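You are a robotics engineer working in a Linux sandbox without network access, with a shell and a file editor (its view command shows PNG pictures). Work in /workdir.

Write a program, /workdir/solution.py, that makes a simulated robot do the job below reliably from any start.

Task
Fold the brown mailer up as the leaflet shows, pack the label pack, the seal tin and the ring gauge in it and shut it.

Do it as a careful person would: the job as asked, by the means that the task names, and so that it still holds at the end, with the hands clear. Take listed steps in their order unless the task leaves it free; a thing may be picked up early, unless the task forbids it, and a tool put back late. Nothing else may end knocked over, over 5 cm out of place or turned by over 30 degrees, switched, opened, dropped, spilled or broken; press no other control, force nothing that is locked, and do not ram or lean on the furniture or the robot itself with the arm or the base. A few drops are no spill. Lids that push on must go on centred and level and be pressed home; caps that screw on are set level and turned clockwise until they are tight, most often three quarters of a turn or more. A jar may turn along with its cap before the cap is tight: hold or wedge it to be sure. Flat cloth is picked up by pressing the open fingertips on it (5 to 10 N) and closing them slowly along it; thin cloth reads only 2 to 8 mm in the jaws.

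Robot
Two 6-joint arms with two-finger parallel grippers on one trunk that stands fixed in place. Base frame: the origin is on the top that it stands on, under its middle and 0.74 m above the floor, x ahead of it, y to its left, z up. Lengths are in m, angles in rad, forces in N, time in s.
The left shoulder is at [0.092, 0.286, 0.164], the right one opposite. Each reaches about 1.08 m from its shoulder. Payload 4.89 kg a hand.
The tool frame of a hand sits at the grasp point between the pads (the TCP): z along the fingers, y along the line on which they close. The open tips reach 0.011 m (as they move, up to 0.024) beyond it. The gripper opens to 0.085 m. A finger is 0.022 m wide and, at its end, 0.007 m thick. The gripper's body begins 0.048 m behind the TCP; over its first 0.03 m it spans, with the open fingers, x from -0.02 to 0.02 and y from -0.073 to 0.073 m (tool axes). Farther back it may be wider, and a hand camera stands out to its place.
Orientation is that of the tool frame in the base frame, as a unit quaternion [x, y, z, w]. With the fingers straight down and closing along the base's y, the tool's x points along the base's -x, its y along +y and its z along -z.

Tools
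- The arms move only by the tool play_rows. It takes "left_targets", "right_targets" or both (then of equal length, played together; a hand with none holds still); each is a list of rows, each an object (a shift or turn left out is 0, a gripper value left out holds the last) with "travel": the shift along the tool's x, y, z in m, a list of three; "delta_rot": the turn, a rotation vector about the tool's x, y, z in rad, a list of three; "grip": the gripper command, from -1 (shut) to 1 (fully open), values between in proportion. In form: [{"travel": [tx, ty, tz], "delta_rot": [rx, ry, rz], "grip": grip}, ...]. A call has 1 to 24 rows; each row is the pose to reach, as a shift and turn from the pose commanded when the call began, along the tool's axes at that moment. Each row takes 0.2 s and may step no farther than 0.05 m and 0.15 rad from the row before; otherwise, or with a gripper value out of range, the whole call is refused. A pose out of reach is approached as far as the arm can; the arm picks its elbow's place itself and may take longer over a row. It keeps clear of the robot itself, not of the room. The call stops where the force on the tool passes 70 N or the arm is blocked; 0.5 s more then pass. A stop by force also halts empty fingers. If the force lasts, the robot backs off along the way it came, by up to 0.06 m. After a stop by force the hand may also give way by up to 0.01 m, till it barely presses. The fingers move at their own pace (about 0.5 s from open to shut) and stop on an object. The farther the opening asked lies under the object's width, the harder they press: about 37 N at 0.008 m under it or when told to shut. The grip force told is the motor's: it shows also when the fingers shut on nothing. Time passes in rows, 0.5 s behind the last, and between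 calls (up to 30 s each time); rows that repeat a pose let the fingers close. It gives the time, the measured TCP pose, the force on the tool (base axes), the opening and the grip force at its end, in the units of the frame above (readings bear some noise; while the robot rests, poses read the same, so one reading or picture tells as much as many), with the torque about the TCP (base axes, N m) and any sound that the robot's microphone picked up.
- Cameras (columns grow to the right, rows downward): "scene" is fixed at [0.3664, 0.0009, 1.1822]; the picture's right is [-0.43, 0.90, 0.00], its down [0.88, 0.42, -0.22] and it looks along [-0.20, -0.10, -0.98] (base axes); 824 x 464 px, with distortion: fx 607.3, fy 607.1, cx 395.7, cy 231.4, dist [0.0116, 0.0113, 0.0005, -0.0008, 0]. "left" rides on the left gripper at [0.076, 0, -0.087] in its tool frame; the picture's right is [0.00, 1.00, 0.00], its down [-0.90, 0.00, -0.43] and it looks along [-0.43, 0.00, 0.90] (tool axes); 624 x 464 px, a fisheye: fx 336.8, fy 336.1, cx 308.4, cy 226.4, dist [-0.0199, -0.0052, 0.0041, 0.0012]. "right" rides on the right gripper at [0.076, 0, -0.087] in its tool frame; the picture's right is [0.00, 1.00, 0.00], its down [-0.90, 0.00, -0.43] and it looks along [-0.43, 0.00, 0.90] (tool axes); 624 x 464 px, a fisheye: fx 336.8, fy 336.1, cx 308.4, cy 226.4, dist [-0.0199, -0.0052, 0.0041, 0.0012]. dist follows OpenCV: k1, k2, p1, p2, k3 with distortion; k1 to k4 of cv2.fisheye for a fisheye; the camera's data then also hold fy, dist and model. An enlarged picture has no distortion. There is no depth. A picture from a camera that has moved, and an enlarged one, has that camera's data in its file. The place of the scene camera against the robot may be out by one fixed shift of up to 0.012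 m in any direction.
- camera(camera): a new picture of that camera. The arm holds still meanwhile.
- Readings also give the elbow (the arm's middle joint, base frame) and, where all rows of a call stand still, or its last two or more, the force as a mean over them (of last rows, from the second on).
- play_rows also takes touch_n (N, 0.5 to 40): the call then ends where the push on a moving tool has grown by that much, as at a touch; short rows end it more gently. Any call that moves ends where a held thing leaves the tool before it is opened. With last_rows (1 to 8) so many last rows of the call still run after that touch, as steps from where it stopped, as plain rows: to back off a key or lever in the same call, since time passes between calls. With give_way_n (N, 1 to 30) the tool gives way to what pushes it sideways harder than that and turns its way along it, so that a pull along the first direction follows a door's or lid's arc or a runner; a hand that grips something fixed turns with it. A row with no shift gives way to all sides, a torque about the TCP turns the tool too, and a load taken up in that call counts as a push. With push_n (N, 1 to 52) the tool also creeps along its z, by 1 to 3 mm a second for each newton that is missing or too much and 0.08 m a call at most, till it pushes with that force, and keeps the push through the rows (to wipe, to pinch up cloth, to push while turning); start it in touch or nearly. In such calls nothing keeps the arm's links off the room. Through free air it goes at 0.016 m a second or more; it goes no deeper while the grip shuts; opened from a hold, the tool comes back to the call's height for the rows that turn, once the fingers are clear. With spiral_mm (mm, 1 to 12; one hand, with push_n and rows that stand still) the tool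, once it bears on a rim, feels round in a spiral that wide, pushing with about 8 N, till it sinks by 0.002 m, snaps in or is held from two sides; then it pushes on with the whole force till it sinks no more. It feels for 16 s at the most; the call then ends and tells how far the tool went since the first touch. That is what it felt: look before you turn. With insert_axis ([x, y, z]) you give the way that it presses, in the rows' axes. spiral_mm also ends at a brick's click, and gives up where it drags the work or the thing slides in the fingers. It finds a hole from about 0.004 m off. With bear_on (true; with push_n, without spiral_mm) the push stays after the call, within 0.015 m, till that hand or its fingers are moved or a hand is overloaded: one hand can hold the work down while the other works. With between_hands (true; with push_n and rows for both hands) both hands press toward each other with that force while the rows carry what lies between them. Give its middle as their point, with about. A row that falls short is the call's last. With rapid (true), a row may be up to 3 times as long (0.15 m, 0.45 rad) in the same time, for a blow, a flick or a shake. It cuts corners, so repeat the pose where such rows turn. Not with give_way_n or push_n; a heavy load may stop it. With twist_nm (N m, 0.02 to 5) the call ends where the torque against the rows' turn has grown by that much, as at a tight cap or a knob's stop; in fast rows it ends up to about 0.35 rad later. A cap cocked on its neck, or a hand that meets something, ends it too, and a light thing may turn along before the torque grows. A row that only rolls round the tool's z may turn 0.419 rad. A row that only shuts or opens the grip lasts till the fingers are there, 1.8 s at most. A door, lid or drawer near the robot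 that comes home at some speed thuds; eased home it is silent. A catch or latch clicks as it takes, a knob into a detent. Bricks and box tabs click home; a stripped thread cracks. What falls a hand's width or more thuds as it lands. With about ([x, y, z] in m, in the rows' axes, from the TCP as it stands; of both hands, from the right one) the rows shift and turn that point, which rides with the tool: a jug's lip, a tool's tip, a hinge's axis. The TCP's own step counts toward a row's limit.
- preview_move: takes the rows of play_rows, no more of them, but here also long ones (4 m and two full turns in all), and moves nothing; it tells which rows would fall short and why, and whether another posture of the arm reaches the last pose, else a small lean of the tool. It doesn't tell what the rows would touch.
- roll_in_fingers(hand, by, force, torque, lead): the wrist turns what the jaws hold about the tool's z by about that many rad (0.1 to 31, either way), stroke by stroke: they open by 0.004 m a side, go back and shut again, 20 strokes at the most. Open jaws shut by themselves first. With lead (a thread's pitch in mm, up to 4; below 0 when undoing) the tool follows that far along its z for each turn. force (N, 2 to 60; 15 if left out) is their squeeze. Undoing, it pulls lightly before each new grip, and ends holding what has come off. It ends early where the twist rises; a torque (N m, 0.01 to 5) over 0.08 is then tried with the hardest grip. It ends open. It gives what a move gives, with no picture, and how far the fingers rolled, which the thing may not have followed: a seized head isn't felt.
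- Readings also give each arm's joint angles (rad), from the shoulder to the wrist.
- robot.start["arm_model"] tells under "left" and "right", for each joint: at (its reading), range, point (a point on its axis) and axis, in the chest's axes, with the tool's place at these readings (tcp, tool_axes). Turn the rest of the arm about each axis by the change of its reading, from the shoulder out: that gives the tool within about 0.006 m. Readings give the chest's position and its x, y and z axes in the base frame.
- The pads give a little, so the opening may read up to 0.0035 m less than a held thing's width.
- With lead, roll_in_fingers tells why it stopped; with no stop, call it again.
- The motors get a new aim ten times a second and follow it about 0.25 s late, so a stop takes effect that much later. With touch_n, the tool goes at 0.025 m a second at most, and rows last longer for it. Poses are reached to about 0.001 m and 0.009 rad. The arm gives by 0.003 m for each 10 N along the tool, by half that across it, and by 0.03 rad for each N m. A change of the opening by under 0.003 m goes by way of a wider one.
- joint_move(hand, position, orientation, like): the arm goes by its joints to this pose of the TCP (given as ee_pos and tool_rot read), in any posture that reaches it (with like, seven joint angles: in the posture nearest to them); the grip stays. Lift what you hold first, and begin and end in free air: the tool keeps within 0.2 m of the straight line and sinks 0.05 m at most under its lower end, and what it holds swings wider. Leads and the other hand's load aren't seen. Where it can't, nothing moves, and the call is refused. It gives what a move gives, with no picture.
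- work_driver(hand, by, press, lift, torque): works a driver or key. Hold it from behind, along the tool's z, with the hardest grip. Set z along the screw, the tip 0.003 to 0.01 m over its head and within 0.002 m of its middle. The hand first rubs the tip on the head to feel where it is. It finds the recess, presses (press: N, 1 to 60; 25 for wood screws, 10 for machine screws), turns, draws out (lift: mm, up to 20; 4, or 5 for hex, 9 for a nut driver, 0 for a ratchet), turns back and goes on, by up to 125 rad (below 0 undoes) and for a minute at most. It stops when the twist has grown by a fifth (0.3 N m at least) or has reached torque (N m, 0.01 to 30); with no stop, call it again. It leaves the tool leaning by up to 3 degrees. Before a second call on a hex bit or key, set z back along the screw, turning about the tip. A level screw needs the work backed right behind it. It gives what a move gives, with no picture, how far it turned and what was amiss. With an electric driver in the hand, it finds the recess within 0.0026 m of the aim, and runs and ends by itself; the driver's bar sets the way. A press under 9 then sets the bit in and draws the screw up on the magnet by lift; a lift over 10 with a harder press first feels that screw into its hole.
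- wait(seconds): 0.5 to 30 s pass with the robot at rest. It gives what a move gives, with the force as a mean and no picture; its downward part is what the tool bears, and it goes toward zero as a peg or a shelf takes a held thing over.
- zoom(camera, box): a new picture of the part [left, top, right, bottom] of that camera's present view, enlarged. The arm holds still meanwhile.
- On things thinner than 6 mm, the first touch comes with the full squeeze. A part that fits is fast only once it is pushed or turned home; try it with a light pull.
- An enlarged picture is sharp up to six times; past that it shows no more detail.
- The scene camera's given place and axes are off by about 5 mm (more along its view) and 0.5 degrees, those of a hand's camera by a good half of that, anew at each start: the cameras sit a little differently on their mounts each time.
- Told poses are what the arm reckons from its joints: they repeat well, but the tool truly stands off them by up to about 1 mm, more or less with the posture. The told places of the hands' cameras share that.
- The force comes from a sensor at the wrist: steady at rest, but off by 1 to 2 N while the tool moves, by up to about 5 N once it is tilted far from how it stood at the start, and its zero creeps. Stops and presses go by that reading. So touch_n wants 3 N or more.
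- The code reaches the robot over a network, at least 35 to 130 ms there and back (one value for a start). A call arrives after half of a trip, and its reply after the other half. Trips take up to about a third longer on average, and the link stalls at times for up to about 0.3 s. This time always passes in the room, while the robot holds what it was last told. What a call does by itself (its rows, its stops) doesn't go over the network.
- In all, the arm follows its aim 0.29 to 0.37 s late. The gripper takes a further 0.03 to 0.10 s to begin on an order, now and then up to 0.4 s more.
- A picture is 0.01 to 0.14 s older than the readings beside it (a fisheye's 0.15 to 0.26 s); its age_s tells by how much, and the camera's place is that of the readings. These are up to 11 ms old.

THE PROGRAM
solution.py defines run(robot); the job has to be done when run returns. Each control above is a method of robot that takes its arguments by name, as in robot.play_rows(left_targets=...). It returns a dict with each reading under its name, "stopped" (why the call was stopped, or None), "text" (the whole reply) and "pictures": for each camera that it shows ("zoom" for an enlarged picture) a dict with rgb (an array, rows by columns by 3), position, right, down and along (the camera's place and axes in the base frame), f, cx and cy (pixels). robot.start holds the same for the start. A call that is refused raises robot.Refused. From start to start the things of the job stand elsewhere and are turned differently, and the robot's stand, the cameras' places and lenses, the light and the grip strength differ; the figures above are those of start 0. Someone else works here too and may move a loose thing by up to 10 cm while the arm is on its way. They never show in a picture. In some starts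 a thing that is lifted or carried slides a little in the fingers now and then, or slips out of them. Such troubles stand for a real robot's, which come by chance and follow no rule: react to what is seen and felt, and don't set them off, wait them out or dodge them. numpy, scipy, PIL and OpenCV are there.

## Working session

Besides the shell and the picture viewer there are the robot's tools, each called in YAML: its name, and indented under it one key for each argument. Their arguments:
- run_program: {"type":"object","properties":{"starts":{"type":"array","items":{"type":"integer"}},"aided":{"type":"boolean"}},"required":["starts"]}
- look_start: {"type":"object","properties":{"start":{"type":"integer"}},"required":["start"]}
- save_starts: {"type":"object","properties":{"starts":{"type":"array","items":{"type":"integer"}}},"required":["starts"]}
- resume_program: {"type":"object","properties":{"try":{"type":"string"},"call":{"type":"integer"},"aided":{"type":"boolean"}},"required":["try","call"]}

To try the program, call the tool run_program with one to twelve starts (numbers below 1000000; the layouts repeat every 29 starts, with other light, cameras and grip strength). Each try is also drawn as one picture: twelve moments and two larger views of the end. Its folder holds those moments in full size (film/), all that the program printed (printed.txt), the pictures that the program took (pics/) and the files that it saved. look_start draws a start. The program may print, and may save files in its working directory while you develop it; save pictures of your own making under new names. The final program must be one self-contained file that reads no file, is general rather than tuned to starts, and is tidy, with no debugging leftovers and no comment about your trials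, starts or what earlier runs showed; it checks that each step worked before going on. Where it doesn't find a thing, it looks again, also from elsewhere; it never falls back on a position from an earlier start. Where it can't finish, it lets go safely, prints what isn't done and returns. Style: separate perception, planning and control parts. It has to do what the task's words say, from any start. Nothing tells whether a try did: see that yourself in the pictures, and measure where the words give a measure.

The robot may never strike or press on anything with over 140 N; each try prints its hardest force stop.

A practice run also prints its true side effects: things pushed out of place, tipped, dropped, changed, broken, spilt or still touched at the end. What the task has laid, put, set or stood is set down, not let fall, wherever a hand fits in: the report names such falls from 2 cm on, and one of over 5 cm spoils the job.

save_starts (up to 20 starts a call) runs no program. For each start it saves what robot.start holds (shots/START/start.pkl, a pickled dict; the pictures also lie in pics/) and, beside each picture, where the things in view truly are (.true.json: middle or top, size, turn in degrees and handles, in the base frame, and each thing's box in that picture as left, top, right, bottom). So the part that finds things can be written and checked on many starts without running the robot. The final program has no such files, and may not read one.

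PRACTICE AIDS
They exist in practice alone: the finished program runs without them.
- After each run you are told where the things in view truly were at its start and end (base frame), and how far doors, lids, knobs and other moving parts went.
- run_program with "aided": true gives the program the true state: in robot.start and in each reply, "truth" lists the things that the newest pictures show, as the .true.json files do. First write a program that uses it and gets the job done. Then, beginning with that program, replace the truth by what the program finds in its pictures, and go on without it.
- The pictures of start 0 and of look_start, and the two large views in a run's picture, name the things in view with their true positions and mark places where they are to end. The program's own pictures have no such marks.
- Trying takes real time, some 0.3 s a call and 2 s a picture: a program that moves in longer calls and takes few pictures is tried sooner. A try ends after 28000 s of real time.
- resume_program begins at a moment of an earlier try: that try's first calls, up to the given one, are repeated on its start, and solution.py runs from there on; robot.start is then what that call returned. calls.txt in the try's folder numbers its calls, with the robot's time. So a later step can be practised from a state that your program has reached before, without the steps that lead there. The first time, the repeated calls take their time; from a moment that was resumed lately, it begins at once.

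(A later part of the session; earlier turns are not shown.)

run_program:
  starts: [1,3,5,7,8,9,15,16,18,22,23,26]
  aided: true

```text
start 1: the program ran to its end; ended at 486 s after 229 calls; force stops 0; side effects: sample mailer on the floor; picture: runs/038_start1/film.png
truly, at the start (base frame, m): brown mailer middle [0.286, 0.008, 0.002], turned 74.0 degrees; label pack middle [0.164, -0.298, 0.008], turned 124.0 degrees; brown mailer inside top [0.282, 0.009, 0.003], turned 74.0 degrees; seal tin middle [0.198, 0.317, 0.008], turned -96.0 degrees; ring gauge middle [0.098, 0.297, 0.008], turned 74.0 degrees; brown mailer front wall middle [0.372, -0.017, 0.002], turned to 0.0 degrees (shut 90.0, open 0.0); brown mailer left front ear middle [0.339, -0.127, 0.002], turned to -0.0 degrees (shut 90.0, open 0.0); brown mailer right front ear middle [0.403, 0.094, 0.002], turned to -0.0 degrees (shut 90.0, open 0.0); brown mailer left outer wall middle [0.25, -0.114, 0.002], turned to -0.0 degrees (shut 90.0, open 0.0); brown mailer left wall top middle [0.24, -0.149, 0.002], turned to 0.0 degrees (shut 90.0, open 0.0); brown mailer left inner wall middle [0.23, -0.184, 0.002], turned to 0.0 degrees (shut 90.0, open 0.0); brown mailer right outer wall middle [0.321, 0.13, 0.002], turned to -0.0 degrees (shut 90.0, open 0.0); brown mailer right wall top middle [0.332, 0.166, 0.002], turned to 0.0 degrees (shut 90.0, open 0.0)
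truly, at the end (base frame, m): brown mailer middle [0.561, 0.217, -0.738], turned -128.0 degrees; label pack middle [0.164, -0.298, 0.008], turned 124.0 degrees; brown mailer inside top [0.564, 0.214, -0.737], turned -128.0 degrees; seal tin middle [0.198, 0.317, 0.008], turned -96.0 degrees; ring gauge middle [0.098, 0.297, 0.008], turned 74.0 degrees
truly, parts that move: brown mailer front wall turns from 90 (shut) to 0 (open) degrees: 0 at the start, 0 to 142.2 on the way, 84 at the end; brown mailer left front ear turns from 90 (shut) to 0 (open) degrees: -0 at the start, -12 to 153.1 on the way, 90 at the end; brown mailer right front ear turns from 90 (shut) to 0 (open) degrees: -0 at the start, -12 to 161.8 on the way, 95 at the end; brown mailer left outer wall turns from 90 (shut) to 0 (open) degrees: -0 at the start, -0 to 90.4 on the way, 90.4 at the end; brown mailer left wall top turns from 90 (shut) to 0 (open) degrees: 0 at the start, -0.8 to 92.6 on the way, 59.7 at the end; brown mailer left inner wall turns from 90 (shut) to 0 (open) degrees: 0 at the start, 0 to 119.6 on the way, 119.6 at the end; brown mailer right outer wall turns from 90 (shut) to 0 (open) degrees: -0 at the start, -0.2 to 1.9 on the way, 0.2 at the end; brown mailer right wall top turns from 90 (shut) to 0 (open) degrees: 0 at the start, -0.9 to 0 on the way, -0.7 at the end
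eard: thud, thud, thud
folding the right outer wall: the right hand does not have the card
folding the right outer wall: the right hand has no room at the front wall
folding the right outer wall: the right hand has no room at the front wall
folding the right outer wall: the right hand has no room at the front wall
229 486s after F [0,0,0] [-1,1,0]  box [   0    0 -738] 0 0
Giving up: folding the right outer wall did not work. Not done: fold the mailer up; pack the label pack; pack the seal tin; pack the ring gauge; shut the mailer
                                                                                                                                                                                                                                                                                                                                                                                                                                                                                                                                                                                                                                                                                                                                                                                                                                                                                                                                                                                                                                                                                                                                                                                                                                                                                                                                                                                                                                                                                                                                                                                                                                                                                                                                                                                                                                                                                                                                       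                                     
BRIEF 4:stmx0 11:ftrowx4 last 11 folding the right outer wall

start 3: the program ran to its end; ended at 81 s after 45 calls; force stops 0; side effects: none; picture: runs/038_start3/film.png
truly, at the start (base frame, m): brown mailer middle [0.247, 0.05, 0.002], turned 108.0 degrees; brown mailer inside top [0.244, 0.049, 0.003], turned 108.0 degrees; seal tin middle [0.04, 0.196, 0.008], turned 89.0 degrees; ring gauge middle [0.232, 0.312, 0.008], turned -70.0 degrees; brown mailer left front ear middle [0.367, -0.032, 0.002], turned to -0.0 degrees (shut 90.0, open 0.0); brown mailer front wall middle [0.333, 0.078, 0.002], turned to 0.0 degrees (shut 90.0, open 0.0); brown mailer left outer wall middle [0.286, -0.07, 0.002], turned to 0.0 degrees (shut 90.0, open 0.0); brown mailer left wall top middle [0.298, -0.105, 0.002], turned to 0.0 degrees (shut 90.0, open 0.0); brown mailer left inner wall middle [0.309, -0.14, 0.002], turned to 0.0 degrees (shut 90.0, open 0.0); brown mailer right front ear middle [0.296, 0.187, 0.002], turned to -0.0 degrees (shut 90.0, open 0.0); brown mailer left back ear middle [0.198, -0.086, 0.002], turned to 0.0 degrees (shut 90.0, open 0.0); brown mailer right outer wall middle [0.208, 0.171, 0.002], turned to 0.0 degrees (shut 90.0, open 0.0); brown mailer back wall middle [0.162, 0.023, 0.002], turned to -0.0 degrees (shut 90.0, open 0.0); brown mailer right wall top middle [0.197, 0.206, 0.002], turned to 0.0 degrees (shut 90.0, open 0.0)
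truly, at the end (base frame, m): brown mailer middle [0.247, 0.05, 0.002], turned 108.0 degrees; label pack middle [0.03, -0.262, 0.008], turned -70.0 degrees; brown mailer inside top [0.244, 0.049, 0.003], turned 108.0 degrees; seal tin middle [0.04, 0.196, 0.008], turned 89.0 degrees; ring gauge middle [0.232, 0.312, 0.008], turned -70.0 degrees; brown mailer left inner wall middle [0.309, -0.14, 0.002], turned to 0.0 degrees (shut 90.0, open 0.0); brown mailer left wall top middle [0.298, -0.105, 0.002], turned to 0.0 degrees (shut 90.0, open 0.0); brown mailer right front ear middle [0.296, 0.187, 0.002], turned to -0.0 degrees (shut 90.0, open 0.0); brown mailer left outer wall middle [0.286, -0.07, 0.002], turned to 0.0 degrees (shut 90.0, open 0.0); brown mailer left front ear middle [0.367, -0.032, 0.002], turned to -0.0 degrees (shut 90.0, open 0.0); brown mailer right outer wall middle [0.208, 0.171, 0.002], turned to 0.0 degrees (shut 90.0, open 0.0); brown mailer right wall top middle [0.197, 0.206, 0.002], turned to 0.0 degrees (shut 90.0, open 0.0); brown mailer front wall middle [0.333, 0.078, 0.002], turned to 0.0 degrees (shut 90.0, open 0.0); brown mailer left back ear middle [0.198, -0.086, 0.002], turned to 0.0 degrees (shut 90.0, open 0.0); brown mailer right inner wall middle [0.186, 0.241, 0.002], turned to 0.0 degrees (shut 90.0, open 0.0); brown mailer left lid wing middle [0.11, -0.106, 0.002], turned to 0.0 degrees (shut 90.0, open 0.0)
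truly, parts that move: brown mailer left front ear turns from 90 (shut) to 0 (open) degrees: -0 at the start, -0 to -0 on the way, -0 at the end; brown mailer front wall turns from 90 (shut) to 0 (open) degrees: 0 at the start, 0 to 0 on the way, 0 at the end; brown mailer left outer wall turns from 90 (shut) to 0 (open) degrees: 0 at the start, 0 to 0 on the way, 0 at the end; brown mailer left wall top turns from 90 (shut) to 0 (open) degrees: 0 at the start, 0 to 0 on the way, 0 at the end; brown mailer left inner wall turns from 90 (shut) to 0 (open) degrees: 0 at the start, 0 to 0 on the way, 0 at the end; brown mailer right front ear turns from 90 (shut) to 0 (open) degrees: -0 at the start, -0 to -0 on the way, -0 at the end; brown mailer left back ear turns from 90 (shut) to 0 (open) degrees: 0 at the start, 0 to 0 on the way, 0 at the end; brown mailer right outer wall turns from 90 (shut) to 0 (open) degrees: 0 at the start, 0 to 0 on the way, 0 at the end
-23.4  238.3] {}
  travel to [ 91.  31.  98. 127. 120.  93.] [201.3 147.9  52.3] {'other': 5.6}
moving the seal tin aside: the right hand finds no way
  travel from [ -3. -11. 119.  72.  50.  42.] [-194.6  -23.4  238.3] {}
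  travel to [ 91.  31.  98. 127. 120.  93.] [201.3 147.9  52.3] {'other': 5.6}
moving the seal tin aside: the right hand finds no way
45 81s after F [0,1,-1] [0,-1,-1] 
Giving up: moving the seal tin aside did not work. Not done: fold the mailer up; pack the label pack; pack the seal tin; pack the ring gauge; shut the mailer
                                                                                                                                                                                                                                                                                                                                                                                                                                                                                                                                                                                                                                                                                                                                                                                                                                                                                                                                                                                                                                                                                                                                                                                                                                                                                                                                                                                                                                                                                                                                                                                                                                                                                                                                                                                                                                                                                                                                                                            
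BRIEF 0:mtstax4 last 0 moving the seal tin aside

start 5: the program ran to its end; ended at 817 s after 356 calls; force stops 1, the hardest at 74 N; side effects: none; picture: runs/038_start5/film.png
truly, at the start (base frame, m): brown mailer middle [0.254, 0.073, 0.002], turned 124.0 degrees; label pack middle [0.186, -0.335, 0.008], turned 70.0 degrees; brown mailer inside top [0.251, 0.071, 0.003], turned 124.0 degrees; seal tin middle [0.29, 0.308, 0.008], turned -51.0 degrees; ring gauge middle [-0.001, 0.285, 0.008], turned -124.0 degrees; brown mailer left front ear middle [0.392, 0.028, 0.002], turned to -0.0 degrees (shut 90.0, open 0.0); brown mailer left inner wall middle [0.367, -0.092, 0.002], turned to 0.0 degrees (shut 90.0, open 0.0); brown mailer left wall top middle [0.347, -0.062, 0.002], turned to 0.0 degrees (shut 90.0, open 0.0); brown mailer left outer wall middle [0.326, -0.032, 0.002], turned to -0.0 degrees (shut 90.0, open 0.0); brown mailer front wall middle [0.328, 0.124, 0.002], turned to 0.0 degrees (shut 90.0, open 0.0); brown mailer left back ear middle [0.246, -0.072, 0.002], turned to 0.0 degrees (shut 90.0, open 0.0); brown mailer right front ear middle [0.263, 0.218, 0.002], turned to -0.0 degrees (shut 90.0, open 0.0); brown mailer back wall middle [0.18, 0.023, 0.002], turned to -0.0 degrees (shut 90.0, open 0.0)
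truly, at the end (base frame, m): brown mailer middle [0.399, -0.04, 0.002], turned 98.0 degrees; label pack middle [0.397, -0.041, 0.011], turned 8.0 degrees; brown mailer inside top [0.395, -0.041, 0.003], turned 98.0 degrees; seal tin middle [0.397, -0.041, 0.027], turned -80.0 degrees; ring gauge middle [0.397, -0.041, 0.043], turned -6.0 degrees; brown mailer right wall top middle [0.386, 0.049, 0.069], turned to 80.0 degrees (shut 90.0, open 0.0); brown mailer right lid wing middle [0.355, 0.036, 0.124], turned to 91.3 degrees (shut 90.0, open 0.0); brown mailer right outer wall middle [0.386, 0.052, 0.035], turned to 89.7 degrees (shut 90.0, open 0.0); brown mailer right inner wall middle [0.387, 0.045, 0.037], turned to 99.3 degrees (shut 90.0, open 0.0); brown mailer right front ear middle [0.42, 0.054, 0.036], turned to 89.5 degrees (shut 90.0, open 0.0); brown mailer lid middle [0.342, -0.048, 0.124], turned to -0.9 degrees (shut 90.0, open 0.0); brown mailer front wall middle [0.458, -0.032, 0.035], turned to 85.1 degrees (shut 90.0, open 0.0); brown mailer back wall middle [0.343, -0.048, 0.035], turned to 89.9 degrees (shut 90.0, open 0.0); brown mailer tuck flap middle [0.359, -0.046, 0.202], turned to 37.1 degrees (shut 90.0, open 0.0); brown mailer left lid wing middle [0.378, -0.125, 0.124], turned to 92.6 degrees (shut 90.0, open 0.0); brown mailer left inner wall middle [0.415, -0.153, 0.063], turned to 70.5 degrees (shut 90.0, open 0.0)
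truly, parts that move: brown mailer left front ear turns from 90 (shut) to 0 (open) degrees: -0 at the start, -9.4 to 164 on the way, 87.5 at the end; brown mailer left inner wall turns from 90 (shut) to 0 (open) degrees: 0 at the start, 0 to 109.3 on the way, 70.5 at the end; brown mailer left wall top turns from 90 (shut) to 0 (open) degrees: 0 at the start, -0.9 to 90.9 on the way, 49.3 at the end; brown mailer left outer wall turns from 90 (shut) to 0 (open) degrees: -0 at the start, -0.2 to 90.5 on the way, 42.2 at the end; brown mailer front wall turns from 90 (shut) to 0 (open) degrees: 0 at the start, 0 to 141 on the way, 85.1 at the end; brown mailer left back ear turns from 90 (shut) to 0 (open) degrees: 0 at the start, -4.9 to 163.3 on the way, 89.5 at the end; brown mailer right front ear turns from 90 (shut) to 0 (open) degrees: -0 at the start, -9.4 to 153.5 on the way, 89.5 at the end; brown mailer back wall turns from 90 (shut) to 0 (open) degrees: -0 at the start, -0 to 138 on the way, 89.9 at the end
 tool passed its limit at 74 N (the readings are from after the stop); the commanded pose is now the measured one
  # 343 play_rows stopped in row 5 (right hand): the held thing left the tool; the commanded pose is now the measured one
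folding the lid: the right hand has no room at pose 8 of 19
folding the lid: the right hand has no room at pose 8 of 19
folding the lid: the right hand has no room at pose 8 of 19
355 816s after F [1,1,1] [-1,0,1] bw=90 lid=-1 tf=37 box [0 0 2] 0 8
Giving up: folding the lid did not work. Not done: shut the mailer
                                                                                                                                                                                                                                                                                                                                                                                                                                                                                                                                                                                                                                                                                                                                                                                                                                                                                                                                                                                                                                                                                                                                                                                                                                                                                                                                                                                                                                                                                                                                                                                                                                                                                                                                                                                                                                                                                                                                                                            
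BRIEF 4:stmx0 19:ftlx4 last 19 folding the lid

start 7: the program ran to its end; ended at 829 s after 362 calls; force stops 1, the hardest at 74 N; side effects: sample mailer flap is still touched; picture: runs/038_start7/film.png
truly, at the start (base frame, m): brown mailer middle [0.269, -0.115, 0.002], turned 72.0 degrees; label pack middle [0.314, -0.425, 0.008], turned 161.0 degrees; brown mailer inside top [0.265, -0.113, 0.003], turned 72.0 degrees; seal tin middle [0.257, 0.149, 0.008], turned 40.0 degrees; ring gauge middle [0.169, 0.278, 0.008], turned -165.0 degrees; brown mailer right inner wall middle [0.332, 0.075, 0.002], turned to 0.0 degrees (shut 90.0, open 0.0); brown mailer right front ear middle [0.39, -0.033, 0.002], turned to -0.0 degrees (shut 90.0, open 0.0); brown mailer right wall top middle [0.321, 0.041, 0.002], turned to 0.0 degrees (shut 90.0, open 0.0); brown mailer right outer wall middle [0.309, 0.006, 0.002], turned to -0.0 degrees (shut 90.0, open 0.0); brown mailer left front ear middle [0.317, -0.252, 0.002], turned to -0.0 degrees (shut 90.0, open 0.0); brown mailer front wall middle [0.354, -0.143, 0.002], turned to 0.0 degrees (shut 90.0, open 0.0); brown mailer right back ear middle [0.221, 0.023, 0.002], turned to 0.0 degrees (shut 90.0, open 0.0)
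truly, at the end (base frame, m): brown mailer middle [0.416, -0.044, 0.002], turned 100.0 degrees; label pack middle [0.412, -0.045, 0.011], turned -171.0 degrees; brown mailer inside top [0.412, -0.044, 0.003], turned 100.0 degrees; seal tin middle [0.412, -0.044, 0.027], turned 38.0 degrees; ring gauge middle [0.409, -0.044, 0.043], turned -170.0 degrees; brown mailer right lid wing middle [0.373, 0.031, 0.123], turned to 91.9 degrees (shut 90.0, open 0.0); brown mailer right wall top middle [0.401, 0.045, 0.069], turned to 83.2 degrees (shut 90.0, open 0.0); brown mailer right outer wall middle [0.4, 0.049, 0.035], turned to 89.6 degrees (shut 90.0, open 0.0); brown mailer right inner wall middle [0.401, 0.042, 0.036], turned to 96.2 degrees (shut 90.0, open 0.0); brown mailer right front ear middle [0.435, 0.051, 0.036], turned to 89.7 degrees (shut 90.0, open 0.0); brown mailer lid middle [0.362, -0.053, 0.123], turned to -0.6 degrees (shut 90.0, open 0.0); brown mailer back wall middle [0.361, -0.053, 0.035], turned to 91.1 degrees (shut 90.0, open 0.0); brown mailer front wall middle [0.474, -0.034, 0.035], turned to 84.9 degrees (shut 90.0, open 0.0); brown mailer tuck flap middle [0.373, -0.051, 0.206], turned to 21.5 degrees (shut 90.0, open 0.0); brown mailer left lid wing middle [0.4, -0.129, 0.123], turned to 91.9 degrees (shut 90.0, open 0.0); brown mailer left wall top middle [0.431, -0.133, 0.069], turned to 80.4 degrees (shut 90.0, open 0.0)
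truly, parts that move: brown mailer right inner wall turns from 90 (shut) to 0 (open) degrees: 0 at the start, 0 to 102.7 on the way, 96.2 at the end; brown mailer right front ear turns from 90 (shut) to 0 (open) degrees: -0 at the start, -11.6 to 152.4 on the way, 89.7 at the end; brown mailer right wall top turns from 90 (shut) to 0 (open) degrees: 0 at the start, -0.8 to 93 on the way, 83.2 at the end; brown mailer right outer wall turns from 90 (shut) to 0 (open) degrees: -0 at the start, -0 to 90.4 on the way, 89.6 at the end; brown mailer left front ear turns from 90 (shut) to 0 (open) degrees: -0 at the start, -11.6 to 154.4 on the way, 89.5 at the end; brown mailer front wall turns from 90 (shut) to 0 (open) degrees: 0 at the start, 0 to 142 on the way, 84.9 at the end; brown mailer right back ear turns from 90 (shut) to 0 (open) degrees: 0 at the start, -6.8 to 152.1 on the way, 89.5 at the end; brown mailer left inner wall turns from 90 (shut) to 0 (open) degrees: 0 at the start, 0 to 102.6 on the way, 100.9 at the end
he tool passed its limit at 74 N (the readings are from after the stop); the commanded pose is now the measured one
  # 348 play_rows stopped in row 5 (right hand): the held thing left the tool; the commanded pose is now the measured one
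folding the lid: the right hand has no room at pose 8 of 19
folding the lid: the right hand has no room at pose 8 of 19
folding the lid: the right hand has no room at pose 8 of 19
361 828s after F [0,0,0] [-1,1,-1] bw=91 lid=8 tf=28 rwt=83 riw=96
Giving up: folding the lid did not work. Not done: shut the mailer
                                                                                                                                                                                                                                                                                                                                                                                                                                                                                                                                                                                                                                                                                                                                                                                                                                                                                                                                                                                                                                                                                                                                                                                                                                                                                                                                                                                                                                                                                                                                                                                                                                                                                                                                                                                                                                                                                                                                                                            
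BRIEF 4:stmx0 19:ftlx4 last 19 folding the lid

start 8: the program ran to its end; ended at 366 s after 177 calls; force stops 0; side effects: none; picture: runs/038_start8/film.png
truly, at the start (base frame, m): brown mailer middle [0.172, 0.02, 0.002], turned 122.0 degrees; label pack middle [0.164, -0.237, 0.008], turned 44.0 degrees; brown mailer inside top [0.168, 0.018, 0.003], turned 122.0 degrees; seal tin middle [0.233, 0.259, 0.008], turned -43.0 degrees; ring gauge middle [0.275, 0.44, 0.008], turned -120.0 degrees; brown mailer left front ear middle [0.307, -0.031, 0.002], turned to -0.0 degrees (shut 90.0, open 0.0); brown mailer left inner wall middle [0.277, -0.15, 0.002], turned to 0.0 degrees (shut 90.0, open 0.0); brown mailer left wall top middle [0.258, -0.12, 0.002], turned to 0.0 degrees (shut 90.0, open 0.0)
truly, at the end (base frame, m): brown mailer middle [0.359, -0.001, 0.002], turned 91.0 degrees; label pack middle [0.164, -0.237, 0.008], turned 44.0 degrees; brown mailer inside top [0.355, -0.001, 0.003], turned 91.0 degrees; seal tin middle [0.28, 0.32, 0.008], turned -30.0 degrees; ring gauge middle [0.275, 0.44, 0.008], turned -120.0 degrees; brown mailer left inner wall middle [0.362, -0.201, 0.002], turned to 0.5 degrees (shut 90.0, open 0.0); brown mailer left wall top middle [0.362, -0.165, 0.002], turned to -0.5 degrees (shut 90.0, open 0.0); brown mailer left outer wall middle [0.361, -0.128, 0.002], turned to 0.0 degrees (shut 90.0, open 0.0); brown mailer left front ear middle [0.397, -0.09, 0.037], turned to 89.7 degrees (shut 90.0, open 0.0); brown mailer left back ear middle [0.317, -0.091, 0.04], turned to 91.8 degrees (shut 90.0, open 0.0); brown mailer left lid wing middle [0.264, -0.109, 0.117], turned to 1.3 degrees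 (shut 90.0, open 0.0); brown mailer front wall middle [0.421, 0.0, 0.034], turned to 81.4 degrees (shut 90.0, open 0.0); brown mailer back wall middle [0.291, -0.002, 0.033], turned to 70.4 degrees (shut 90.0, open 0.0); brown mailer lid middle [0.262, -0.003, 0.116], turned to -0.0 degrees (shut 90.0, open 0.0); brown mailer right front ear middle [0.419, 0.115, 0.033], turned to -0.9 degrees (shut 90.0, open 0.0); brown mailer right lid wing middle [0.26, 0.104, 0.116], turned to -1.1 degrees (shut 90.0, open 0.0)
truly, parts that move: brown mailer left front ear turns from 90 (shut) to 0 (open) degrees: -0 at the start, -14.2 to 152.3 on the way, 89.7 at the end; brown mailer left inner wall turns from 90 (shut) to 0 (open) degrees: 0 at the start, 0 to 0.6 on the way, 0.5 at the end; brown mailer left wall top turns from 90 (shut) to 0 (open) degrees: 0 at the start, -0.5 to 0 on the way, -0.5 at the end; brown mailer front wall turns from 90 (shut) to 0 (open) degrees: 0 at the start, 0 to 143.2 on the way, 81.4 at the end; brown mailer left outer wall turns from 90 (shut) to 0 (open) degrees: -0 at the start, -0 to 0.5 on the way, 0 at the end; brown mailer right front ear turns from 90 (shut) to 0 (open) degrees: -0 at the start, -14.2 to -0 on the way, -0.9 at the end; brown mailer right outer wall turns from 90 (shut) to 0 (open) degrees: -0 at the start, -0.2 to 1.5 on the way, 0 at the end; brown mailer back wall turns from 90 (shut) to 0 (open) degrees: -0 at the start, -0 to 138.7 on the way, 70.4 at the end
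] [-1,1,-1] lfe=90
== 8 folding the right back ear 162
folding the right back ear: the left hand has no room at pose 6 of 20
folding the right back ear: the left hand has no room at pose 6 of 20
folding the right back ear: the left hand has no room at pose 6 of 20
folding the right back ear: the left hand has no room at pose 6 of 20
176 364s after F [-1,-1,0] [0,7,27] 
Giving up: folding the right back ear did not work. Not done: fold the mailer up; pack the label pack; pack the seal tin; pack the ring gauge; shut the mailer
                                                                                                                                                                                                                                                                                                                                                                                                                                                                                                                                                                                                                                                                                                                                                                                                                                                                                                                                                                                                                                                                                                                                                                                                                                                                                                                                                                                                                                                                                                                                                                                                                                                                                                                                                                                                                                                                                                                                             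                               
BRIEF 0:mtstax2 5:stmx0 8:ftrbex4 last 8 folding the right back ear

start 9: the program ran to its end; ended at 911 s after 392 calls; force stops 1, the hardest at 73 N; side effects: none; picture: runs/038_start9/film.png
truly, at the start (base frame, m): brown mailer middle [0.288, -0.131, 0.002], turned 99.0 degrees; label pack middle [0.243, -0.578, 0.008], turned -124.0 degrees; brown mailer inside top [0.284, -0.131, 0.003], turned 99.0 degrees; seal tin middle [0.103, 0.082, 0.008], turned 6.0 degrees; ring gauge middle [0.196, 0.18, 0.008], turned 178.0 degrees; brown mailer right front ear middle [0.358, -0.003, 0.002], turned to -0.0 degrees (shut 90.0, open 0.0); brown mailer front wall middle [0.376, -0.117, 0.002], turned to 0.0 degrees (shut 90.0, open 0.0); brown mailer right outer wall middle [0.268, -0.005, 0.002], turned to -0.0 degrees (shut 90.0, open 0.0); brown mailer left front ear middle [0.393, -0.231, 0.002], turned to -0.0 degrees (shut 90.0, open 0.0); brown mailer right wall top middle [0.263, 0.031, 0.002], turned to 0.0 degrees (shut 90.0, open 0.0); brown mailer right inner wall middle [0.257, 0.067, 0.002], turned to 0.0 degrees (shut 90.0, open 0.0); brown mailer left inner wall middle [0.319, -0.328, 0.002], turned to 0.0 degrees (shut 90.0, open 0.0); brown mailer left outer wall middle [0.307, -0.256, 0.002], turned to -0.0 degrees (shut 90.0, open 0.0)
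truly, at the end (base frame, m): brown mailer middle [0.395, -0.02, 0.002], turned 98.0 degrees; label pack middle [0.393, -0.02, 0.011], turned 7.0 degrees; brown mailer inside top [0.391, -0.02, 0.003], turned 98.0 degrees; seal tin middle [0.393, -0.02, 0.027], turned 22.0 degrees; ring gauge middle [0.392, -0.019, 0.043], turned -173.0 degrees; brown mailer right wall top middle [0.383, 0.07, 0.069], turned to 81.4 degrees (shut 90.0, open 0.0); brown mailer right lid wing middle [0.358, 0.058, 0.122], turned to 91.4 degrees (shut 90.0, open 0.0); brown mailer right outer wall middle [0.383, 0.073, 0.035], turned to 89.6 degrees (shut 90.0, open 0.0); brown mailer right inner wall middle [0.384, 0.066, 0.037], turned to 97.9 degrees (shut 90.0, open 0.0); brown mailer right front ear middle [0.415, 0.074, 0.034], turned to 89.5 degrees (shut 90.0, open 0.0); brown mailer lid middle [0.344, -0.026, 0.123], turned to 2.2 degrees (shut 90.0, open 0.0); brown mailer front wall middle [0.452, -0.012, 0.035], turned to 89.1 degrees (shut 90.0, open 0.0); brown mailer back wall middle [0.34, -0.027, 0.035], turned to 91.1 degrees (shut 90.0, open 0.0); brown mailer tuck flap middle [0.365, -0.024, 0.201], turned to 35.3 degrees (shut 90.0, open 0.0); brown mailer left lid wing middle [0.379, -0.105, 0.122], turned to 89.9 degrees (shut 90.0, open 0.0); brown mailer left wall top middle [0.413, -0.151, 0.059], turned to 46.7 degrees (shut 90.0, open 0.0)
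truly, parts that move: brown mailer right front ear turns from 90 (shut) to 0 (open) degrees: -0 at the start, -13.7 to 158.9 on the way, 89.5 at the end; brown mailer front wall turns from 90 (shut) to 0 (open) degrees: 0 at the start, 0 to 143 on the way, 89.1 at the end; brown mailer right outer wall turns from 90 (shut) to 0 (open) degrees: -0 at the start, -0 to 90.4 on the way, 89.6 at the end; brown mailer left front ear turns from 90 (shut) to 0 (open) degrees: -0 at the start, -13.7 to 160.8 on the way, 89.5 at the end; brown mailer right wall top turns from 90 (shut) to 0 (open) degrees: 0 at the start, -0.8 to 92.4 on the way, 81.4 at the end; brown mailer right inner wall turns from 90 (shut) to 0 (open) degrees: 0 at the start, 0 to 99.2 on the way, 97.9 at the end; brown mailer left inner wall turns from 90 (shut) to 0 (open) degrees: 0 at the start, 0 to 109.3 on the way, 64.9 at the end; brown mailer left outer wall turns from 90 (shut) to 0 (open) degrees: -0 at the start, -0.1 to 90.5 on the way, 89.8 at the end
on the tool passed its limit at 73 N (the readings are from after the stop); the commanded pose is now the measured one
  # 380 play_rows stopped in row 5 (right hand): the held thing left the tool; the commanded pose is now the measured one
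folding the lid: the right hand has no room at pose 8 of 19
folding the lid: the right hand has no room at pose 8 of 19
folding the lid: the right hand has no room at pose 8 of 19
391 909s after F [-1,0,1] [-1,2,0] bw=91 tf=35 box [0 0 2] 0 8
Giving up: folding the lid did not work. Not done: shut the mailer
                                                                                                                                                                                                                                                                                                                                                                                                                                                                                                                                                                                                                                                                                                                                                                                                                                                                                                                                                                                                                                                                                                                                                                                                                                                                                                                                                                                                                                                                                                                                                                                                                                                                                                                                                                                                                                                                                                                                                                            
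BRIEF 5:stmx0 20:ftlx4 last 20 folding the lid

start 15: the program ran to its end; ended at 87 s after 48 calls; force stops 0; side effects: none; picture: runs/038_start15/film.png
truly, at the start (base frame, m): brown mailer middle [0.229, 0.024, 0.002], turned 101.0 degrees; label pack middle [0.126, -0.266, 0.008], turned -155.0 degrees; brown mailer inside top [0.225, 0.023, 0.003], turned 101.0 degrees; seal tin middle [0.172, 0.361, 0.008], turned -163.0 degrees; brown mailer left front ear middle [0.339, -0.071, 0.002], turned to -0.0 degrees (shut 90.0, open 0.0); brown mailer front wall middle [0.317, 0.042, 0.002], turned to 0.0 degrees (shut 90.0, open 0.0); brown mailer left outer wall middle [0.254, -0.101, 0.002], turned to -0.0 degrees (shut 90.0, open 0.0); brown mailer left wall top middle [0.261, -0.137, 0.002], turned to 0.0 degrees (shut 90.0, open 0.0); brown mailer left inner wall middle [0.269, -0.172, 0.002], turned to 0.0 degrees (shut 90.0, open 0.0); brown mailer right front ear middle [0.293, 0.154, 0.002], turned to -0.0 degrees (shut 90.0, open 0.0)
truly, at the end (base frame, m): brown mailer middle [0.229, 0.024, 0.002], turned 101.0 degrees; label pack middle [0.126, -0.266, 0.008], turned -155.0 degrees; brown mailer inside top [0.225, 0.023, 0.003], turned 101.0 degrees; seal tin middle [0.172, 0.361, 0.008], turned -163.0 degrees; ring gauge middle [0.261, -0.3, 0.008], turned -150.0 degrees; brown mailer left inner wall middle [0.269, -0.172, 0.002], turned to 0.0 degrees (shut 90.0, open 0.0); brown mailer left wall top middle [0.261, -0.137, 0.002], turned to 0.0 degrees (shut 90.0, open 0.0); brown mailer left outer wall middle [0.254, -0.101, 0.002], turned to -0.0 degrees (shut 90.0, open 0.0); brown mailer left front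 ear middle [0.339, -0.071, 0.002], turned to -0.0 degrees (shut 90.0, open 0.0); brown mailer left back ear middle [0.165, -0.106, 0.002], turned to 0.0 degrees (shut 90.0, open 0.0); brown mailer left lid wing middle [0.075, -0.116, 0.002], turned to 0.0 degrees (shut 90.0, open 0.0); brown mailer front wall middle [0.317, 0.042, 0.002], turned to 0.0 degrees (shut 90.0, open 0.0); brown mailer back wall middle [0.141, 0.006, 0.002], turned to -0.0 degrees (shut 90.0, open 0.0); brown mailer lid middle [0.054, -0.012, 0.002], turned to -0.0 degrees (shut 90.0, open 0.0); brown mailer right front ear middle [0.293, 0.154, 0.002], turned to -0.0 degrees (shut 90.0, open 0.0); brown mailer tuck flap middle [-0.029, -0.028, 0.002], turned to -0.0 degrees (shut 90.0, open 0.0)
truly, parts that move: brown mailer left front ear turns from 90 (shut) to 0 (open) degrees: -0 at the start, -0 to -0 on the way, -0 at the end; brown mailer front wall turns from 90 (shut) to 0 (open) degrees: 0 at the start, 0 to 0 on the way, 0 at the end; brown mailer left outer wall turns from 90 (shut) to 0 (open) degrees: -0 at the start, -0 to -0 on the way, -0 at the end; brown mailer left wall top turns from 90 (shut) to 0 (open) degrees: 0 at the start, 0 to 0 on the way, 0 at the end; brown mailer left inner wall turns from 90 (shut) to 0 (open) degrees: 0 at the start, 0 to 0 on the way, 0 at the end; brown mailer right front ear turns from 90 (shut) to 0 (open) degrees: -0 at the start, -0 to -0 on the way, -0 at the end; brown mailer right inner wall turns from 90 (shut) to 0 (open) degrees: 0 at the start, 0 to 0 on the way, 0 at the end; brown mailer right wall top turns from 90 (shut) to 0 (open) degrees: 0 at the start, 0 to 0 on the way, 0 at the end
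  places [312. 150.] [312.   0.]
== 0 moving the ring gauge aside 28
34 55s grip left 52.8 F [2,1,2] [1,0,-1] 
42 74s felt 2.4 F [-1,-1,5] [1,1,0] 
  # 47 play_rows left hand out of reach, approached as far as the arm can: row 13 (row 13: the arm would meet the other arm; short by 0.011 m and 0.0 rad)
47 85s after F [-1,-1,2] [1,0,0] 
Giving up: the left arm fell short of its way. Not done: fold the mailer up; pack the label pack; pack the seal tin; pack the ring gauge; shut the mailer
                                                                                                                                                                                                                                                                                                                                                                                                                                                                                                                                                                                                                                                                                                                                                                                                                                                                                                                                                                                                                                                                                                                                                                                                                                                                                                                                                                                                                                                                                                                                                                                                                                                                                                                                                                                                                                                                                                                                                                            
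BRIEF last 0 moving the ring gauge aside

start 16: the program ran to its end; ended at 945 s after 418 calls; force stops 0; side effects: sample mailer on the floor; label pack on the floor; seal tin on the floor; neck ring on the floor; picture: runs/038_start16/film.png
truly, at the start (base frame, m): brown mailer middle [0.331, -0.148, 0.002], turned 81.0 degrees; label pack middle [0.18, -0.611, 0.008], turned -157.0 degrees; brown mailer inside top [0.327, -0.147, 0.003], turned 81.0 degrees; seal tin middle [0.328, 0.189, 0.008], turned 92.0 degrees; ring gauge middle [0.15, 0.08, 0.008], turned 18.0 degrees; brown mailer right front ear middle [0.436, -0.047, 0.002], turned to -0.0 degrees (shut 90.0, open 0.0); brown mailer right outer wall middle [0.35, -0.022, 0.002], turned to -0.0 degrees (shut 90.0, open 0.0); brown mailer front wall middle [0.42, -0.161, 0.002], turned to 0.0 degrees (shut 90.0, open 0.0); brown mailer right wall top middle [0.356, 0.014, 0.002], turned to 0.0 degrees (shut 90.0, open 0.0); brown mailer right inner wall middle [0.361, 0.05, 0.002], turned to 0.0 degrees (shut 90.0, open 0.0); brown mailer left front ear middle [0.402, -0.275, 0.002], turned to -0.0 degrees (shut 90.0, open 0.0); brown mailer left inner wall middle [0.301, -0.345, 0.002], turned to 0.0 degrees (shut 90.0, open 0.0); brown mailer right back ear middle [0.261, -0.021, 0.002], turned to 0.0 degrees (shut 90.0, open 0.0); brown mailer left wall top middle [0.307, -0.31, 0.002], turned to 0.0 degrees (shut 90.0, open 0.0); brown mailer left outer wall middle [0.312, -0.273, 0.002], turned to -0.0 degrees (shut 90.0, open 0.0); brown mailer back wall middle [0.242, -0.134, 0.002], turned to -0.0 degrees (shut 90.0, open 0.0)
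truly, at the end (base frame, m): brown mailer middle [0.538, -0.194, -0.644], turned -8.0 degrees; label pack middle [0.774, -0.403, -0.732], turned -68.0 degrees; brown mailer inside top [0.54, -0.19, -0.644], turned -8.0 degrees; seal tin middle [0.713, -0.467, -0.732], turned -70.0 degrees; ring gauge middle [0.705, -0.205, -0.729], turned 103.0 degrees
truly, parts that move: brown mailer right front ear turns from 90 (shut) to 0 (open) degrees: -0 at the start, -13.2 to 156.4 on the way, 84.4 at the end; brown mailer right outer wall turns from 90 (shut) to 0 (open) degrees: -0 at the start, -0.1 to 90.4 on the way, 38.7 at the end; brown mailer front wall turns from 90 (shut) to 0 (open) degrees: 0 at the start, 0 to 142.7 on the way, 84.6 at the end; brown mailer right wall top turns from 90 (shut) to 0 (open) degrees: 0 at the start, -1 to 90.4 on the way, 51.7 at the end; brown mailer right inner wall turns from 90 (shut) to 0 (open) degrees: 0 at the start, 0 to 109.3 on the way, 65.6 at the end; brown mailer left front ear turns from 90 (shut) to 0 (open) degrees: -0 at the start, -13.2 to 152 on the way, 87.6 at the end; brown mailer left inner wall turns from 90 (shut) to 0 (open) degrees: 0 at the start, -0.1 to 109.2 on the way, 60.5 at the end; brown mailer right back ear turns from 90 (shut) to 0 (open) degrees: 0 at the start, -14.6 to 158.4 on the way, 87.9 at the end
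be=88 rwt=52 riw=66 box [  0 -42   2] 0 3
404 923s entered F [0,1,0] [-2,-3,26] bw=92 lid=11 tf=109 rwt=49 box [  1 -43   2] 0 0
folding the lid: the right arm fell short of its way
  # 407 play_rows heard: thud, thud
folding the lid: the right hand has no room at pose 7 of 19
folding the lid: the right hand has no room at pose 7 of 19
folding the lid: the right hand has no room at pose 7 of 19
417 943s after F [-1,0,0] [1,-3,2] lid=5 tf=94 row=39 rwt=52 box [   0    0 -644] 0 63
Giving up: folding the lid did not work. Not done: shut the mailer
                                                                                                                                                                                                                                                                                                                                                                                                                                                                                                                                                                                                                                                                                                                                                                                                                                                                                                                                                                                                                                                                                                                                                                                                                                                                                                                                                                                                                                                                                                                                                                                                                                                                                                                                                                                                                                                                                                                        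                                                    
BRIEF 6:stmx0 21:ftlx4 last 21 folding the lid

start 18: the program ran to its end; ended at 317 s after 142 calls; force stops 0; side effects: none; picture: runs/038_start18/film.png
truly, at the start (base frame, m): brown mailer middle [0.241, 0.039, 0.002], turned 115.0 degrees; label pack middle [0.219, -0.343, 0.008], turned -34.0 degrees; brown mailer inside top [0.237, 0.037, 0.003], turned 115.0 degrees; seal tin middle [0.226, 0.381, 0.008], turned -141.0 degrees; ring gauge middle [0.349, 0.27, 0.008], turned -28.0 degrees; brown mailer left front ear middle [0.37, -0.028, 0.002], turned to -0.0 degrees (shut 90.0, open 0.0); brown mailer left inner wall middle [0.325, -0.143, 0.002], turned to 0.0 degrees (shut 90.0, open 0.0); brown mailer left wall top middle [0.31, -0.11, 0.002], turned to 0.0 degrees (shut 90.0, open 0.0); brown mailer front wall middle [0.322, 0.077, 0.002], turned to 0.0 degrees (shut 90.0, open 0.0); brown mailer left outer wall middle [0.294, -0.076, 0.002], turned to -0.0 degrees (shut 90.0, open 0.0); brown mailer right front ear middle [0.273, 0.181, 0.002], turned to -0.0 degrees (shut 90.0, open 0.0); brown mailer left back ear middle [0.209, -0.103, 0.002], turned to 0.0 degrees (shut 90.0, open 0.0)
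truly, at the end (base frame, m): brown mailer middle [0.358, -0.039, 0.002], turned 89.0 degrees; label pack middle [0.219, -0.343, 0.008], turned -34.0 degrees; brown mailer inside top [0.354, -0.039, 0.003], turned 89.0 degrees; seal tin middle [0.226, 0.381, 0.008], turned -141.0 degrees; brown mailer right inner wall middle [0.361, 0.161, 0.002], turned to 0.4 degrees (shut 90.0, open 0.0); brown mailer right wall top middle [0.361, 0.124, 0.002], turned to -0.5 degrees (shut 90.0, open 0.0); brown mailer right outer wall middle [0.36, 0.088, 0.002], turned to 0.0 degrees (shut 90.0, open 0.0); brown mailer right front ear middle [0.397, 0.05, 0.037], turned to 89.7 degrees (shut 90.0, open 0.0); brown mailer right back ear middle [0.317, 0.051, 0.04], turned to 90.3 degrees (shut 90.0, open 0.0); brown mailer right lid wing middle [0.267, 0.069, 0.118], turned to 1.3 degrees (shut 90.0, open 0.0); brown mailer front wall middle [0.42, -0.04, 0.034], turned to 80.8 degrees (shut 90.0, open 0.0); brown mailer back wall middle [0.292, -0.038, 0.034], turned to 72.3 degrees (shut 90.0, open 0.0); brown mailer lid middle [0.265, -0.038, 0.118], turned to 0.0 degrees (shut 90.0, open 0.0); brown mailer left front ear middle [0.419, -0.155, 0.033], turned to -0.9 degrees (shut 90.0, open 0.0); brown mailer left lid wing middle [0.261, -0.145, 0.117], turned to -4.7 degrees (shut 90.0, open 0.0); brown mailer left inner wall middle [0.355, -0.24, 0.002], turned to 0.7 degrees (shut 90.0, open 0.0)
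truly, parts that move: brown mailer left front ear turns from 90 (shut) to 0 (open) degrees: -0 at the start, -12.5 to -0 on the way, -0.9 at the end; brown mailer left inner wall turns from 90 (shut) to 0 (open) degrees: 0 at the start, 0 to 1 on the way, 0.7 at the end; brown mailer left wall top turns from 90 (shut) to 0 (open) degrees: 0 at the start, -0.9 to 0 on the way, -0.7 at the end; brown mailer front wall turns from 90 (shut) to 0 (open) degrees: 0 at the start, 0 to 142.4 on the way, 80.8 at the end; brown mailer left outer wall turns from 90 (shut) to 0 (open) degrees: -0 at the start, -0.2 to 2.2 on the way, 0.1 at the end; brown mailer right front ear turns from 90 (shut) to 0 (open) degrees: -0 at the start, -12.5 to 152.5 on the way, 89.7 at the end; brown mailer left back ear turns from 90 (shut) to 0 (open) degrees: 0 at the start, -9.1 to 0.3 on the way, -0.9 at the end; brown mailer right inner wall turns from 90 (shut) to 0 (open) degrees: 0 at the start, 0 to 0.6 on the way, 0.4 at the end
after F [1,2,0] [1,2,26] rfe=90
== 7 folding the left back ear 127
folding the left back ear: the right hand has no room at pose 5 of 20
folding the left back ear: the right hand has no room at pose 5 of 20
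folding the left back ear: the right hand has no room at pose 5 of 20
folding the left back ear: the right hand has no room at pose 5 of 20
141 315s after F [1,9,27] [-1,-1,0] 
Giving up: folding the left back ear did not work. Not done: fold the mailer up; pack the label pack; pack the seal tin; pack the ring gauge; shut the mailer
                                                                                                                                                                                                                                                                                                                                                                                                                                                                                                                                                                                                                                                                                                                                                                                                                                                                                                                                                                                                                                                                                                                                                                                                                                                                                                                                                                                                                                                                                                                                                                                                                                                                                                                                                                                                                                                                                                                                                                            
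BRIEF 4:stmx0 7:ftlbex4 last 7 folding the left back ear

start 22: the program ran to its end; ended at 288 s after 134 calls; force stops 0; side effects: none; picture: runs/038_start22/film.png
truly, at the start (base frame, m): brown mailer middle [0.194, -0.115, 0.002], turned 106.0 degrees; label pack middle [0.197, -0.435, 0.008], turned -141.0 degrees; brown mailer inside top [0.19, -0.116, 0.003], turned 106.0 degrees; seal tin middle [0.206, 0.215, 0.008], turned 26.0 degrees; ring gauge middle [0.026, 0.229, 0.008], turned -94.0 degrees
truly, at the end (base frame, m): brown mailer middle [0.329, 0.0, 0.002], turned 90.0 degrees; label pack middle [0.197, -0.435, 0.008], turned -141.0 degrees; brown mailer inside top [0.325, -0.001, 0.003], turned 90.0 degrees; seal tin middle [0.206, 0.215, 0.008], turned 26.0 degrees; ring gauge middle [0.026, 0.229, 0.008], turned -94.0 degrees; brown mailer left inner wall middle [0.33, -0.201, 0.002], turned to 0.7 degrees (shut 90.0, open 0.0); brown mailer left wall top middle [0.33, -0.164, 0.002], turned to -0.7 degrees (shut 90.0, open 0.0); brown mailer left outer wall middle [0.33, -0.128, 0.002], turned to 0.0 degrees (shut 90.0, open 0.0); brown mailer left front ear middle [0.39, -0.115, 0.034], turned to -1.0 degrees (shut 90.0, open 0.0); brown mailer left back ear middle [0.266, -0.116, 0.033], turned to -0.9 degrees (shut 90.0, open 0.0); brown mailer left lid wing middle [0.244, -0.107, 0.12], turned to -4.2 degrees (shut 90.0, open 0.0); brown mailer front wall middle [0.389, 0.0, 0.035], turned to 84.5 degrees (shut 90.0, open 0.0); brown mailer back wall middle [0.265, -0.001, 0.034], turned to 77.1 degrees (shut 90.0, open 0.0); brown mailer lid middle [0.246, -0.001, 0.12], turned to 0.0 degrees (shut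 90.0, open 0.0); brown mailer right front ear middle [0.389, 0.115, 0.033], turned to -1.0 degrees (shut 90.0, open 0.0); brown mailer right lid wing middle [0.246, 0.106, 0.121], turned to 0.9 degrees (shut 90.0, open 0.0)
truly, parts that move: brown mailer left inner wall turns from 90 (shut) to 0 (open) degrees: 0 at the start, 0 to 1.1 on the way, 0.7 at the end; brown mailer left wall top turns from 90 (shut) to 0 (open) degrees: 0 at the start, -1 to 0 on the way, -0.7 at the end; brown mailer left front ear turns from 90 (shut) to 0 (open) degrees: -0 at the start, -11.6 to -0 on the way, -1 at the end; brown mailer left outer wall turns from 90 (shut) to 0 (open) degrees: -0 at the start, -0.3 to 2.2 on the way, 0 at the end; brown mailer left back ear turns from 90 (shut) to 0 (open) degrees: 0 at the start, -7.6 to 0.2 on the way, -0.9 at the end; brown mailer front wall turns from 90 (shut) to 0 (open) degrees: 0 at the start, 0 to 142 on the way, 84.5 at the end; brown mailer right front ear turns from 90 (shut) to 0 (open) degrees: -0 at the start, -11.6 to -0 on the way, -1 at the end; brown mailer right outer wall turns from 90 (shut) to 0 (open) degrees: -0 at the start, -0 to 1.4 on the way, 0.2 at the end
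2s after F [2,0,-1] [-2,-1,-1] bw=77
== 5 folding the right back ear 121
folding the right back ear: the left hand has no room at pose 7 of 20
folding the right back ear: the left hand has no room at pose 7 of 20
folding the right back ear: the left hand has no room at pose 7 of 20
folding the right back ear: the left hand has no room at pose 7 of 20
133 286s after F [2,0,-2] [-2,7,31] 
Giving up: folding the right back ear did not work. Not done: fold the mailer up; pack the label pack; pack the seal tin; pack the ring gauge; shut the mailer
                                                                                                                                                                                                                                                                                                                                                                                                                                                                                                                                                                                                                                                                                                                                                                                                                                                                                                                                                                                                                                                                                                                                                                                                                                                                                                                                                                                                                                                                                                                                                                                                                                                                                                                                                                                                                                                                                                                           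                                                 
BRIEF 5:ftrbex4 last 5 folding the right back ear

start 23: the program ran to its end; ended at 531 s after 246 calls; force stops 0; side effects: sample mailer on the floor; picture: runs/038_start23/film.png
truly, at the start (base frame, m): brown mailer middle [0.194, 0.063, 0.002], turned 119.0 degrees; label pack middle [0.364, -0.266, 0.008], turned 42.0 degrees; brown mailer inside top [0.19, 0.062, 0.003], turned 119.0 degrees; seal tin middle [0.37, 0.332, 0.008], turned 4.0 degrees; ring gauge middle [0.228, 0.267, 0.008], turned -38.0 degrees; brown mailer left front ear middle [0.327, 0.005, 0.002], turned to -0.0 degrees (shut 90.0, open 0.0); brown mailer left inner wall middle [0.29, -0.112, 0.002], turned to 0.0 degrees (shut 90.0, open 0.0); brown mailer left wall top middle [0.272, -0.08, 0.002], turned to 0.0 degrees (shut 90.0, open 0.0); brown mailer left outer wall middle [0.255, -0.048, 0.002], turned to -0.0 degrees (shut 90.0, open 0.0); brown mailer front wall middle [0.272, 0.107, 0.002], turned to 0.0 degrees (shut 90.0, open 0.0)
truly, at the end (base frame, m): brown mailer middle [0.721, 0.17, -0.738], turned -153.0 degrees; label pack middle [0.364, -0.266, 0.008], turned 42.0 degrees; brown mailer inside top [0.723, 0.167, -0.737], turned -153.0 degrees; seal tin middle [0.37, 0.332, 0.008], turned 4.0 degrees; ring gauge middle [0.3, 0.42, 0.008], turned 0.0 degrees
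truly, parts that move: brown mailer left front ear turns from 90 (shut) to 0 (open) degrees: -0 at the start, -14.4 to 153.7 on the way, 89.5 at the end; brown mailer left inner wall turns from 90 (shut) to 0 (open) degrees: 0 at the start, 0 to 108.6 on the way, 108.2 at the end; brown mailer left wall top turns from 90 (shut) to 0 (open) degrees: 0 at the start, -0.8 to 92 on the way, 71.9 at the end; brown mailer left outer wall turns from 90 (shut) to 0 (open) degrees: -0 at the start, -0 to 90.4 on the way, 89.9 at the end; brown mailer front wall turns from 90 (shut) to 0 (open) degrees: 0 at the start, 0 to 143.3 on the way, 85.7 at the end; brown mailer right front ear turns from 90 (shut) to 0 (open) degrees: -0 at the start, -14.4 to 154.7 on the way, 90.6 at the end; brown mailer right outer wall turns from 90 (shut) to 0 (open) degrees: -0 at the start, -0.1 to 1.1 on the way, 0.2 at the end; brown mailer back wall turns from 90 (shut) to 0 (open) degrees: -0 at the start, -0 to 138 on the way, 91 at the end
eard: thud, thud, thud
folding the right outer wall: the right hand does not have the card
folding the right outer wall: the right hand has no room at the front wall
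folding the right outer wall: the right hand has no room at the front wall
folding the right outer wall: the right hand has no room at the front wall
246 531s after F [2,-1,0] [1,1,0]  box [   0    0 -738] 0 0
Giving up: folding the right outer wall did not work. Not done: fold the mailer up; pack the label pack; pack the seal tin; pack the ring gauge; shut the mailer
                                                                                                                                                                                                                                                                                                                                                                                                                                                                                                                                                                                                                                                                                                                                                                                                                                                                                                                                                                                                                                                                                                                                                                                                                                                                                                                                                                                                                                                                                                                                                                                                                                                                                                                                                                                                                                                                                                                                                                            
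BRIEF 5:stmx0 12:ftrowx4 last 12 folding the right outer wall

start 26: the program ran to its end; ended at 892 s after 395 calls; force stops 0; side effects: none; picture: runs/038_start26/film.png
truly, at the start (base frame, m): brown mailer middle [0.212, -0.058, 0.002], turned 122.0 degrees; label pack middle [0.38, -0.529, 0.008], turned -85.0 degrees; brown mailer inside top [0.209, -0.06, 0.003], turned 122.0 degrees; seal tin middle [0.147, 0.22, 0.008], turned -146.0 degrees; ring gauge middle [0.239, 0.208, 0.008], turned -178.0 degrees; brown mailer left inner wall middle [0.317, -0.228, 0.002], turned to 0.0 degrees (shut 90.0, open 0.0); brown mailer front wall middle [0.289, -0.011, 0.002], turned to 0.0 degrees (shut 90.0, open 0.0); brown mailer left wall top middle [0.298, -0.197, 0.002], turned to 0.0 degrees (shut 90.0, open 0.0); brown mailer left front ear middle [0.348, -0.109, 0.002], turned to -0.0 degrees (shut 90.0, open 0.0); brown mailer left outer wall middle [0.279, -0.166, 0.002], turned to -0.0 degrees (shut 90.0, open 0.0); brown mailer right front ear middle [0.227, 0.087, 0.002], turned to -0.0 degrees (shut 90.0, open 0.0); brown mailer left back ear middle [0.197, -0.202, 0.002], turned to 0.0 degrees (shut 90.0, open 0.0)
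truly, at the end (base frame, m): brown mailer middle [0.38, -0.003, 0.002], turned 84.0 degrees; label pack middle [0.377, -0.003, 0.011], turned -6.0 degrees; seal tin middle [0.381, -0.005, 0.027], turned -124.0 degrees; brown mailer right lid wing middle [0.386, 0.078, 0.079], turned to 91.5 degrees (shut 90.0, open 0.0); brown mailer right wall top middle [0.39, 0.086, 0.069], turned to 82.1 degrees (shut 90.0, open 0.0); brown mailer right outer wall middle [0.39, 0.09, 0.035], turned to 89.6 degrees (shut 90.0, open 0.0); brown mailer lid middle [0.364, -0.002, 0.099], turned to 60.5 degrees (shut 90.0, open 0.0); brown mailer tuck flap middle [0.433, -0.009, 0.147], turned to -0.8 degrees (shut 90.0, open 0.0); brown mailer front wall middle [0.437, -0.009, 0.035], turned to 89.1 degrees (shut 90.0, open 0.0); brown mailer back wall middle [0.321, 0.003, 0.035], turned to 85.1 degrees (shut 90.0, open 0.0); brown mailer left lid wing middle [0.369, -0.084, 0.079], turned to 91.6 degrees (shut 90.0, open 0.0); brown mailer left wall top middle [0.371, -0.093, 0.069], turned to 81.7 degrees (shut 90.0, open 0.0); brown mailer left outer wall middle [0.371, -0.096, 0.035], turned to 89.6 degrees (shut 90.0, open 0.0)
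truly, parts that move: brown mailer left inner wall turns from 90 (shut) to 0 (open) degrees: 0 at the start, 0 to 99.5 on the way, 97.7 at the end; brown mailer front wall turns from 90 (shut) to 0 (open) degrees: 0 at the start, 0 to 143.7 on the way, 89.1 at the end; brown mailer left wall top turns from 90 (shut) to 0 (open) degrees: 0 at the start, -0.9 to 92.9 on the way, 81.7 at the end; brown mailer left front ear turns from 90 (shut) to 0 (open) degrees: -0 at the start, -16 to 155.4 on the way, 89.5 at the end; brown mailer left outer wall turns from 90 (shut) to 0 (open) degrees: -0 at the start, -0.1 to 90.4 on the way, 89.6 at the end; brown mailer right front ear turns from 90 (shut) to 0 (open) degrees: -0 at the start, -16 to 154.1 on the way, 89.5 at the end; brown mailer left back ear turns from 90 (shut) to 0 (open) degrees: 0 at the start, -5.2 to 158.3 on the way, 89.5 at the end; brown mailer right outer wall turns from 90 (shut) to 0 (open) degrees: -0 at the start, -0.2 to 90.4 on the way, 89.6 at the end
anded pose is now the measured one
371 843s swung F [-4,0,25] [2,-7,7] lid=63 tf=-9 riw=98 box [-3 17  2] -6 0
372 845s entered F [-3,0,25] [-4,2,5] lid=77 tf=-18 box [-3 17  2] -6 0
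373 848s home F [-2,1,25] [0,2,2] lid=96 tf=-32 box [-3 17  2] -6 0
folding the lid: the right hand has no room at pose 3 of 19
folding the lid: the right hand has no room at pose 3 of 19
folding the lid: the right hand has no room at pose 3 of 19
394 891s after F [1,5,25] [-1,1,-3] bw=85 lid=60 tf=-1 liw=98
Giving up: folding the lid did not work. Not done: shut the mailer
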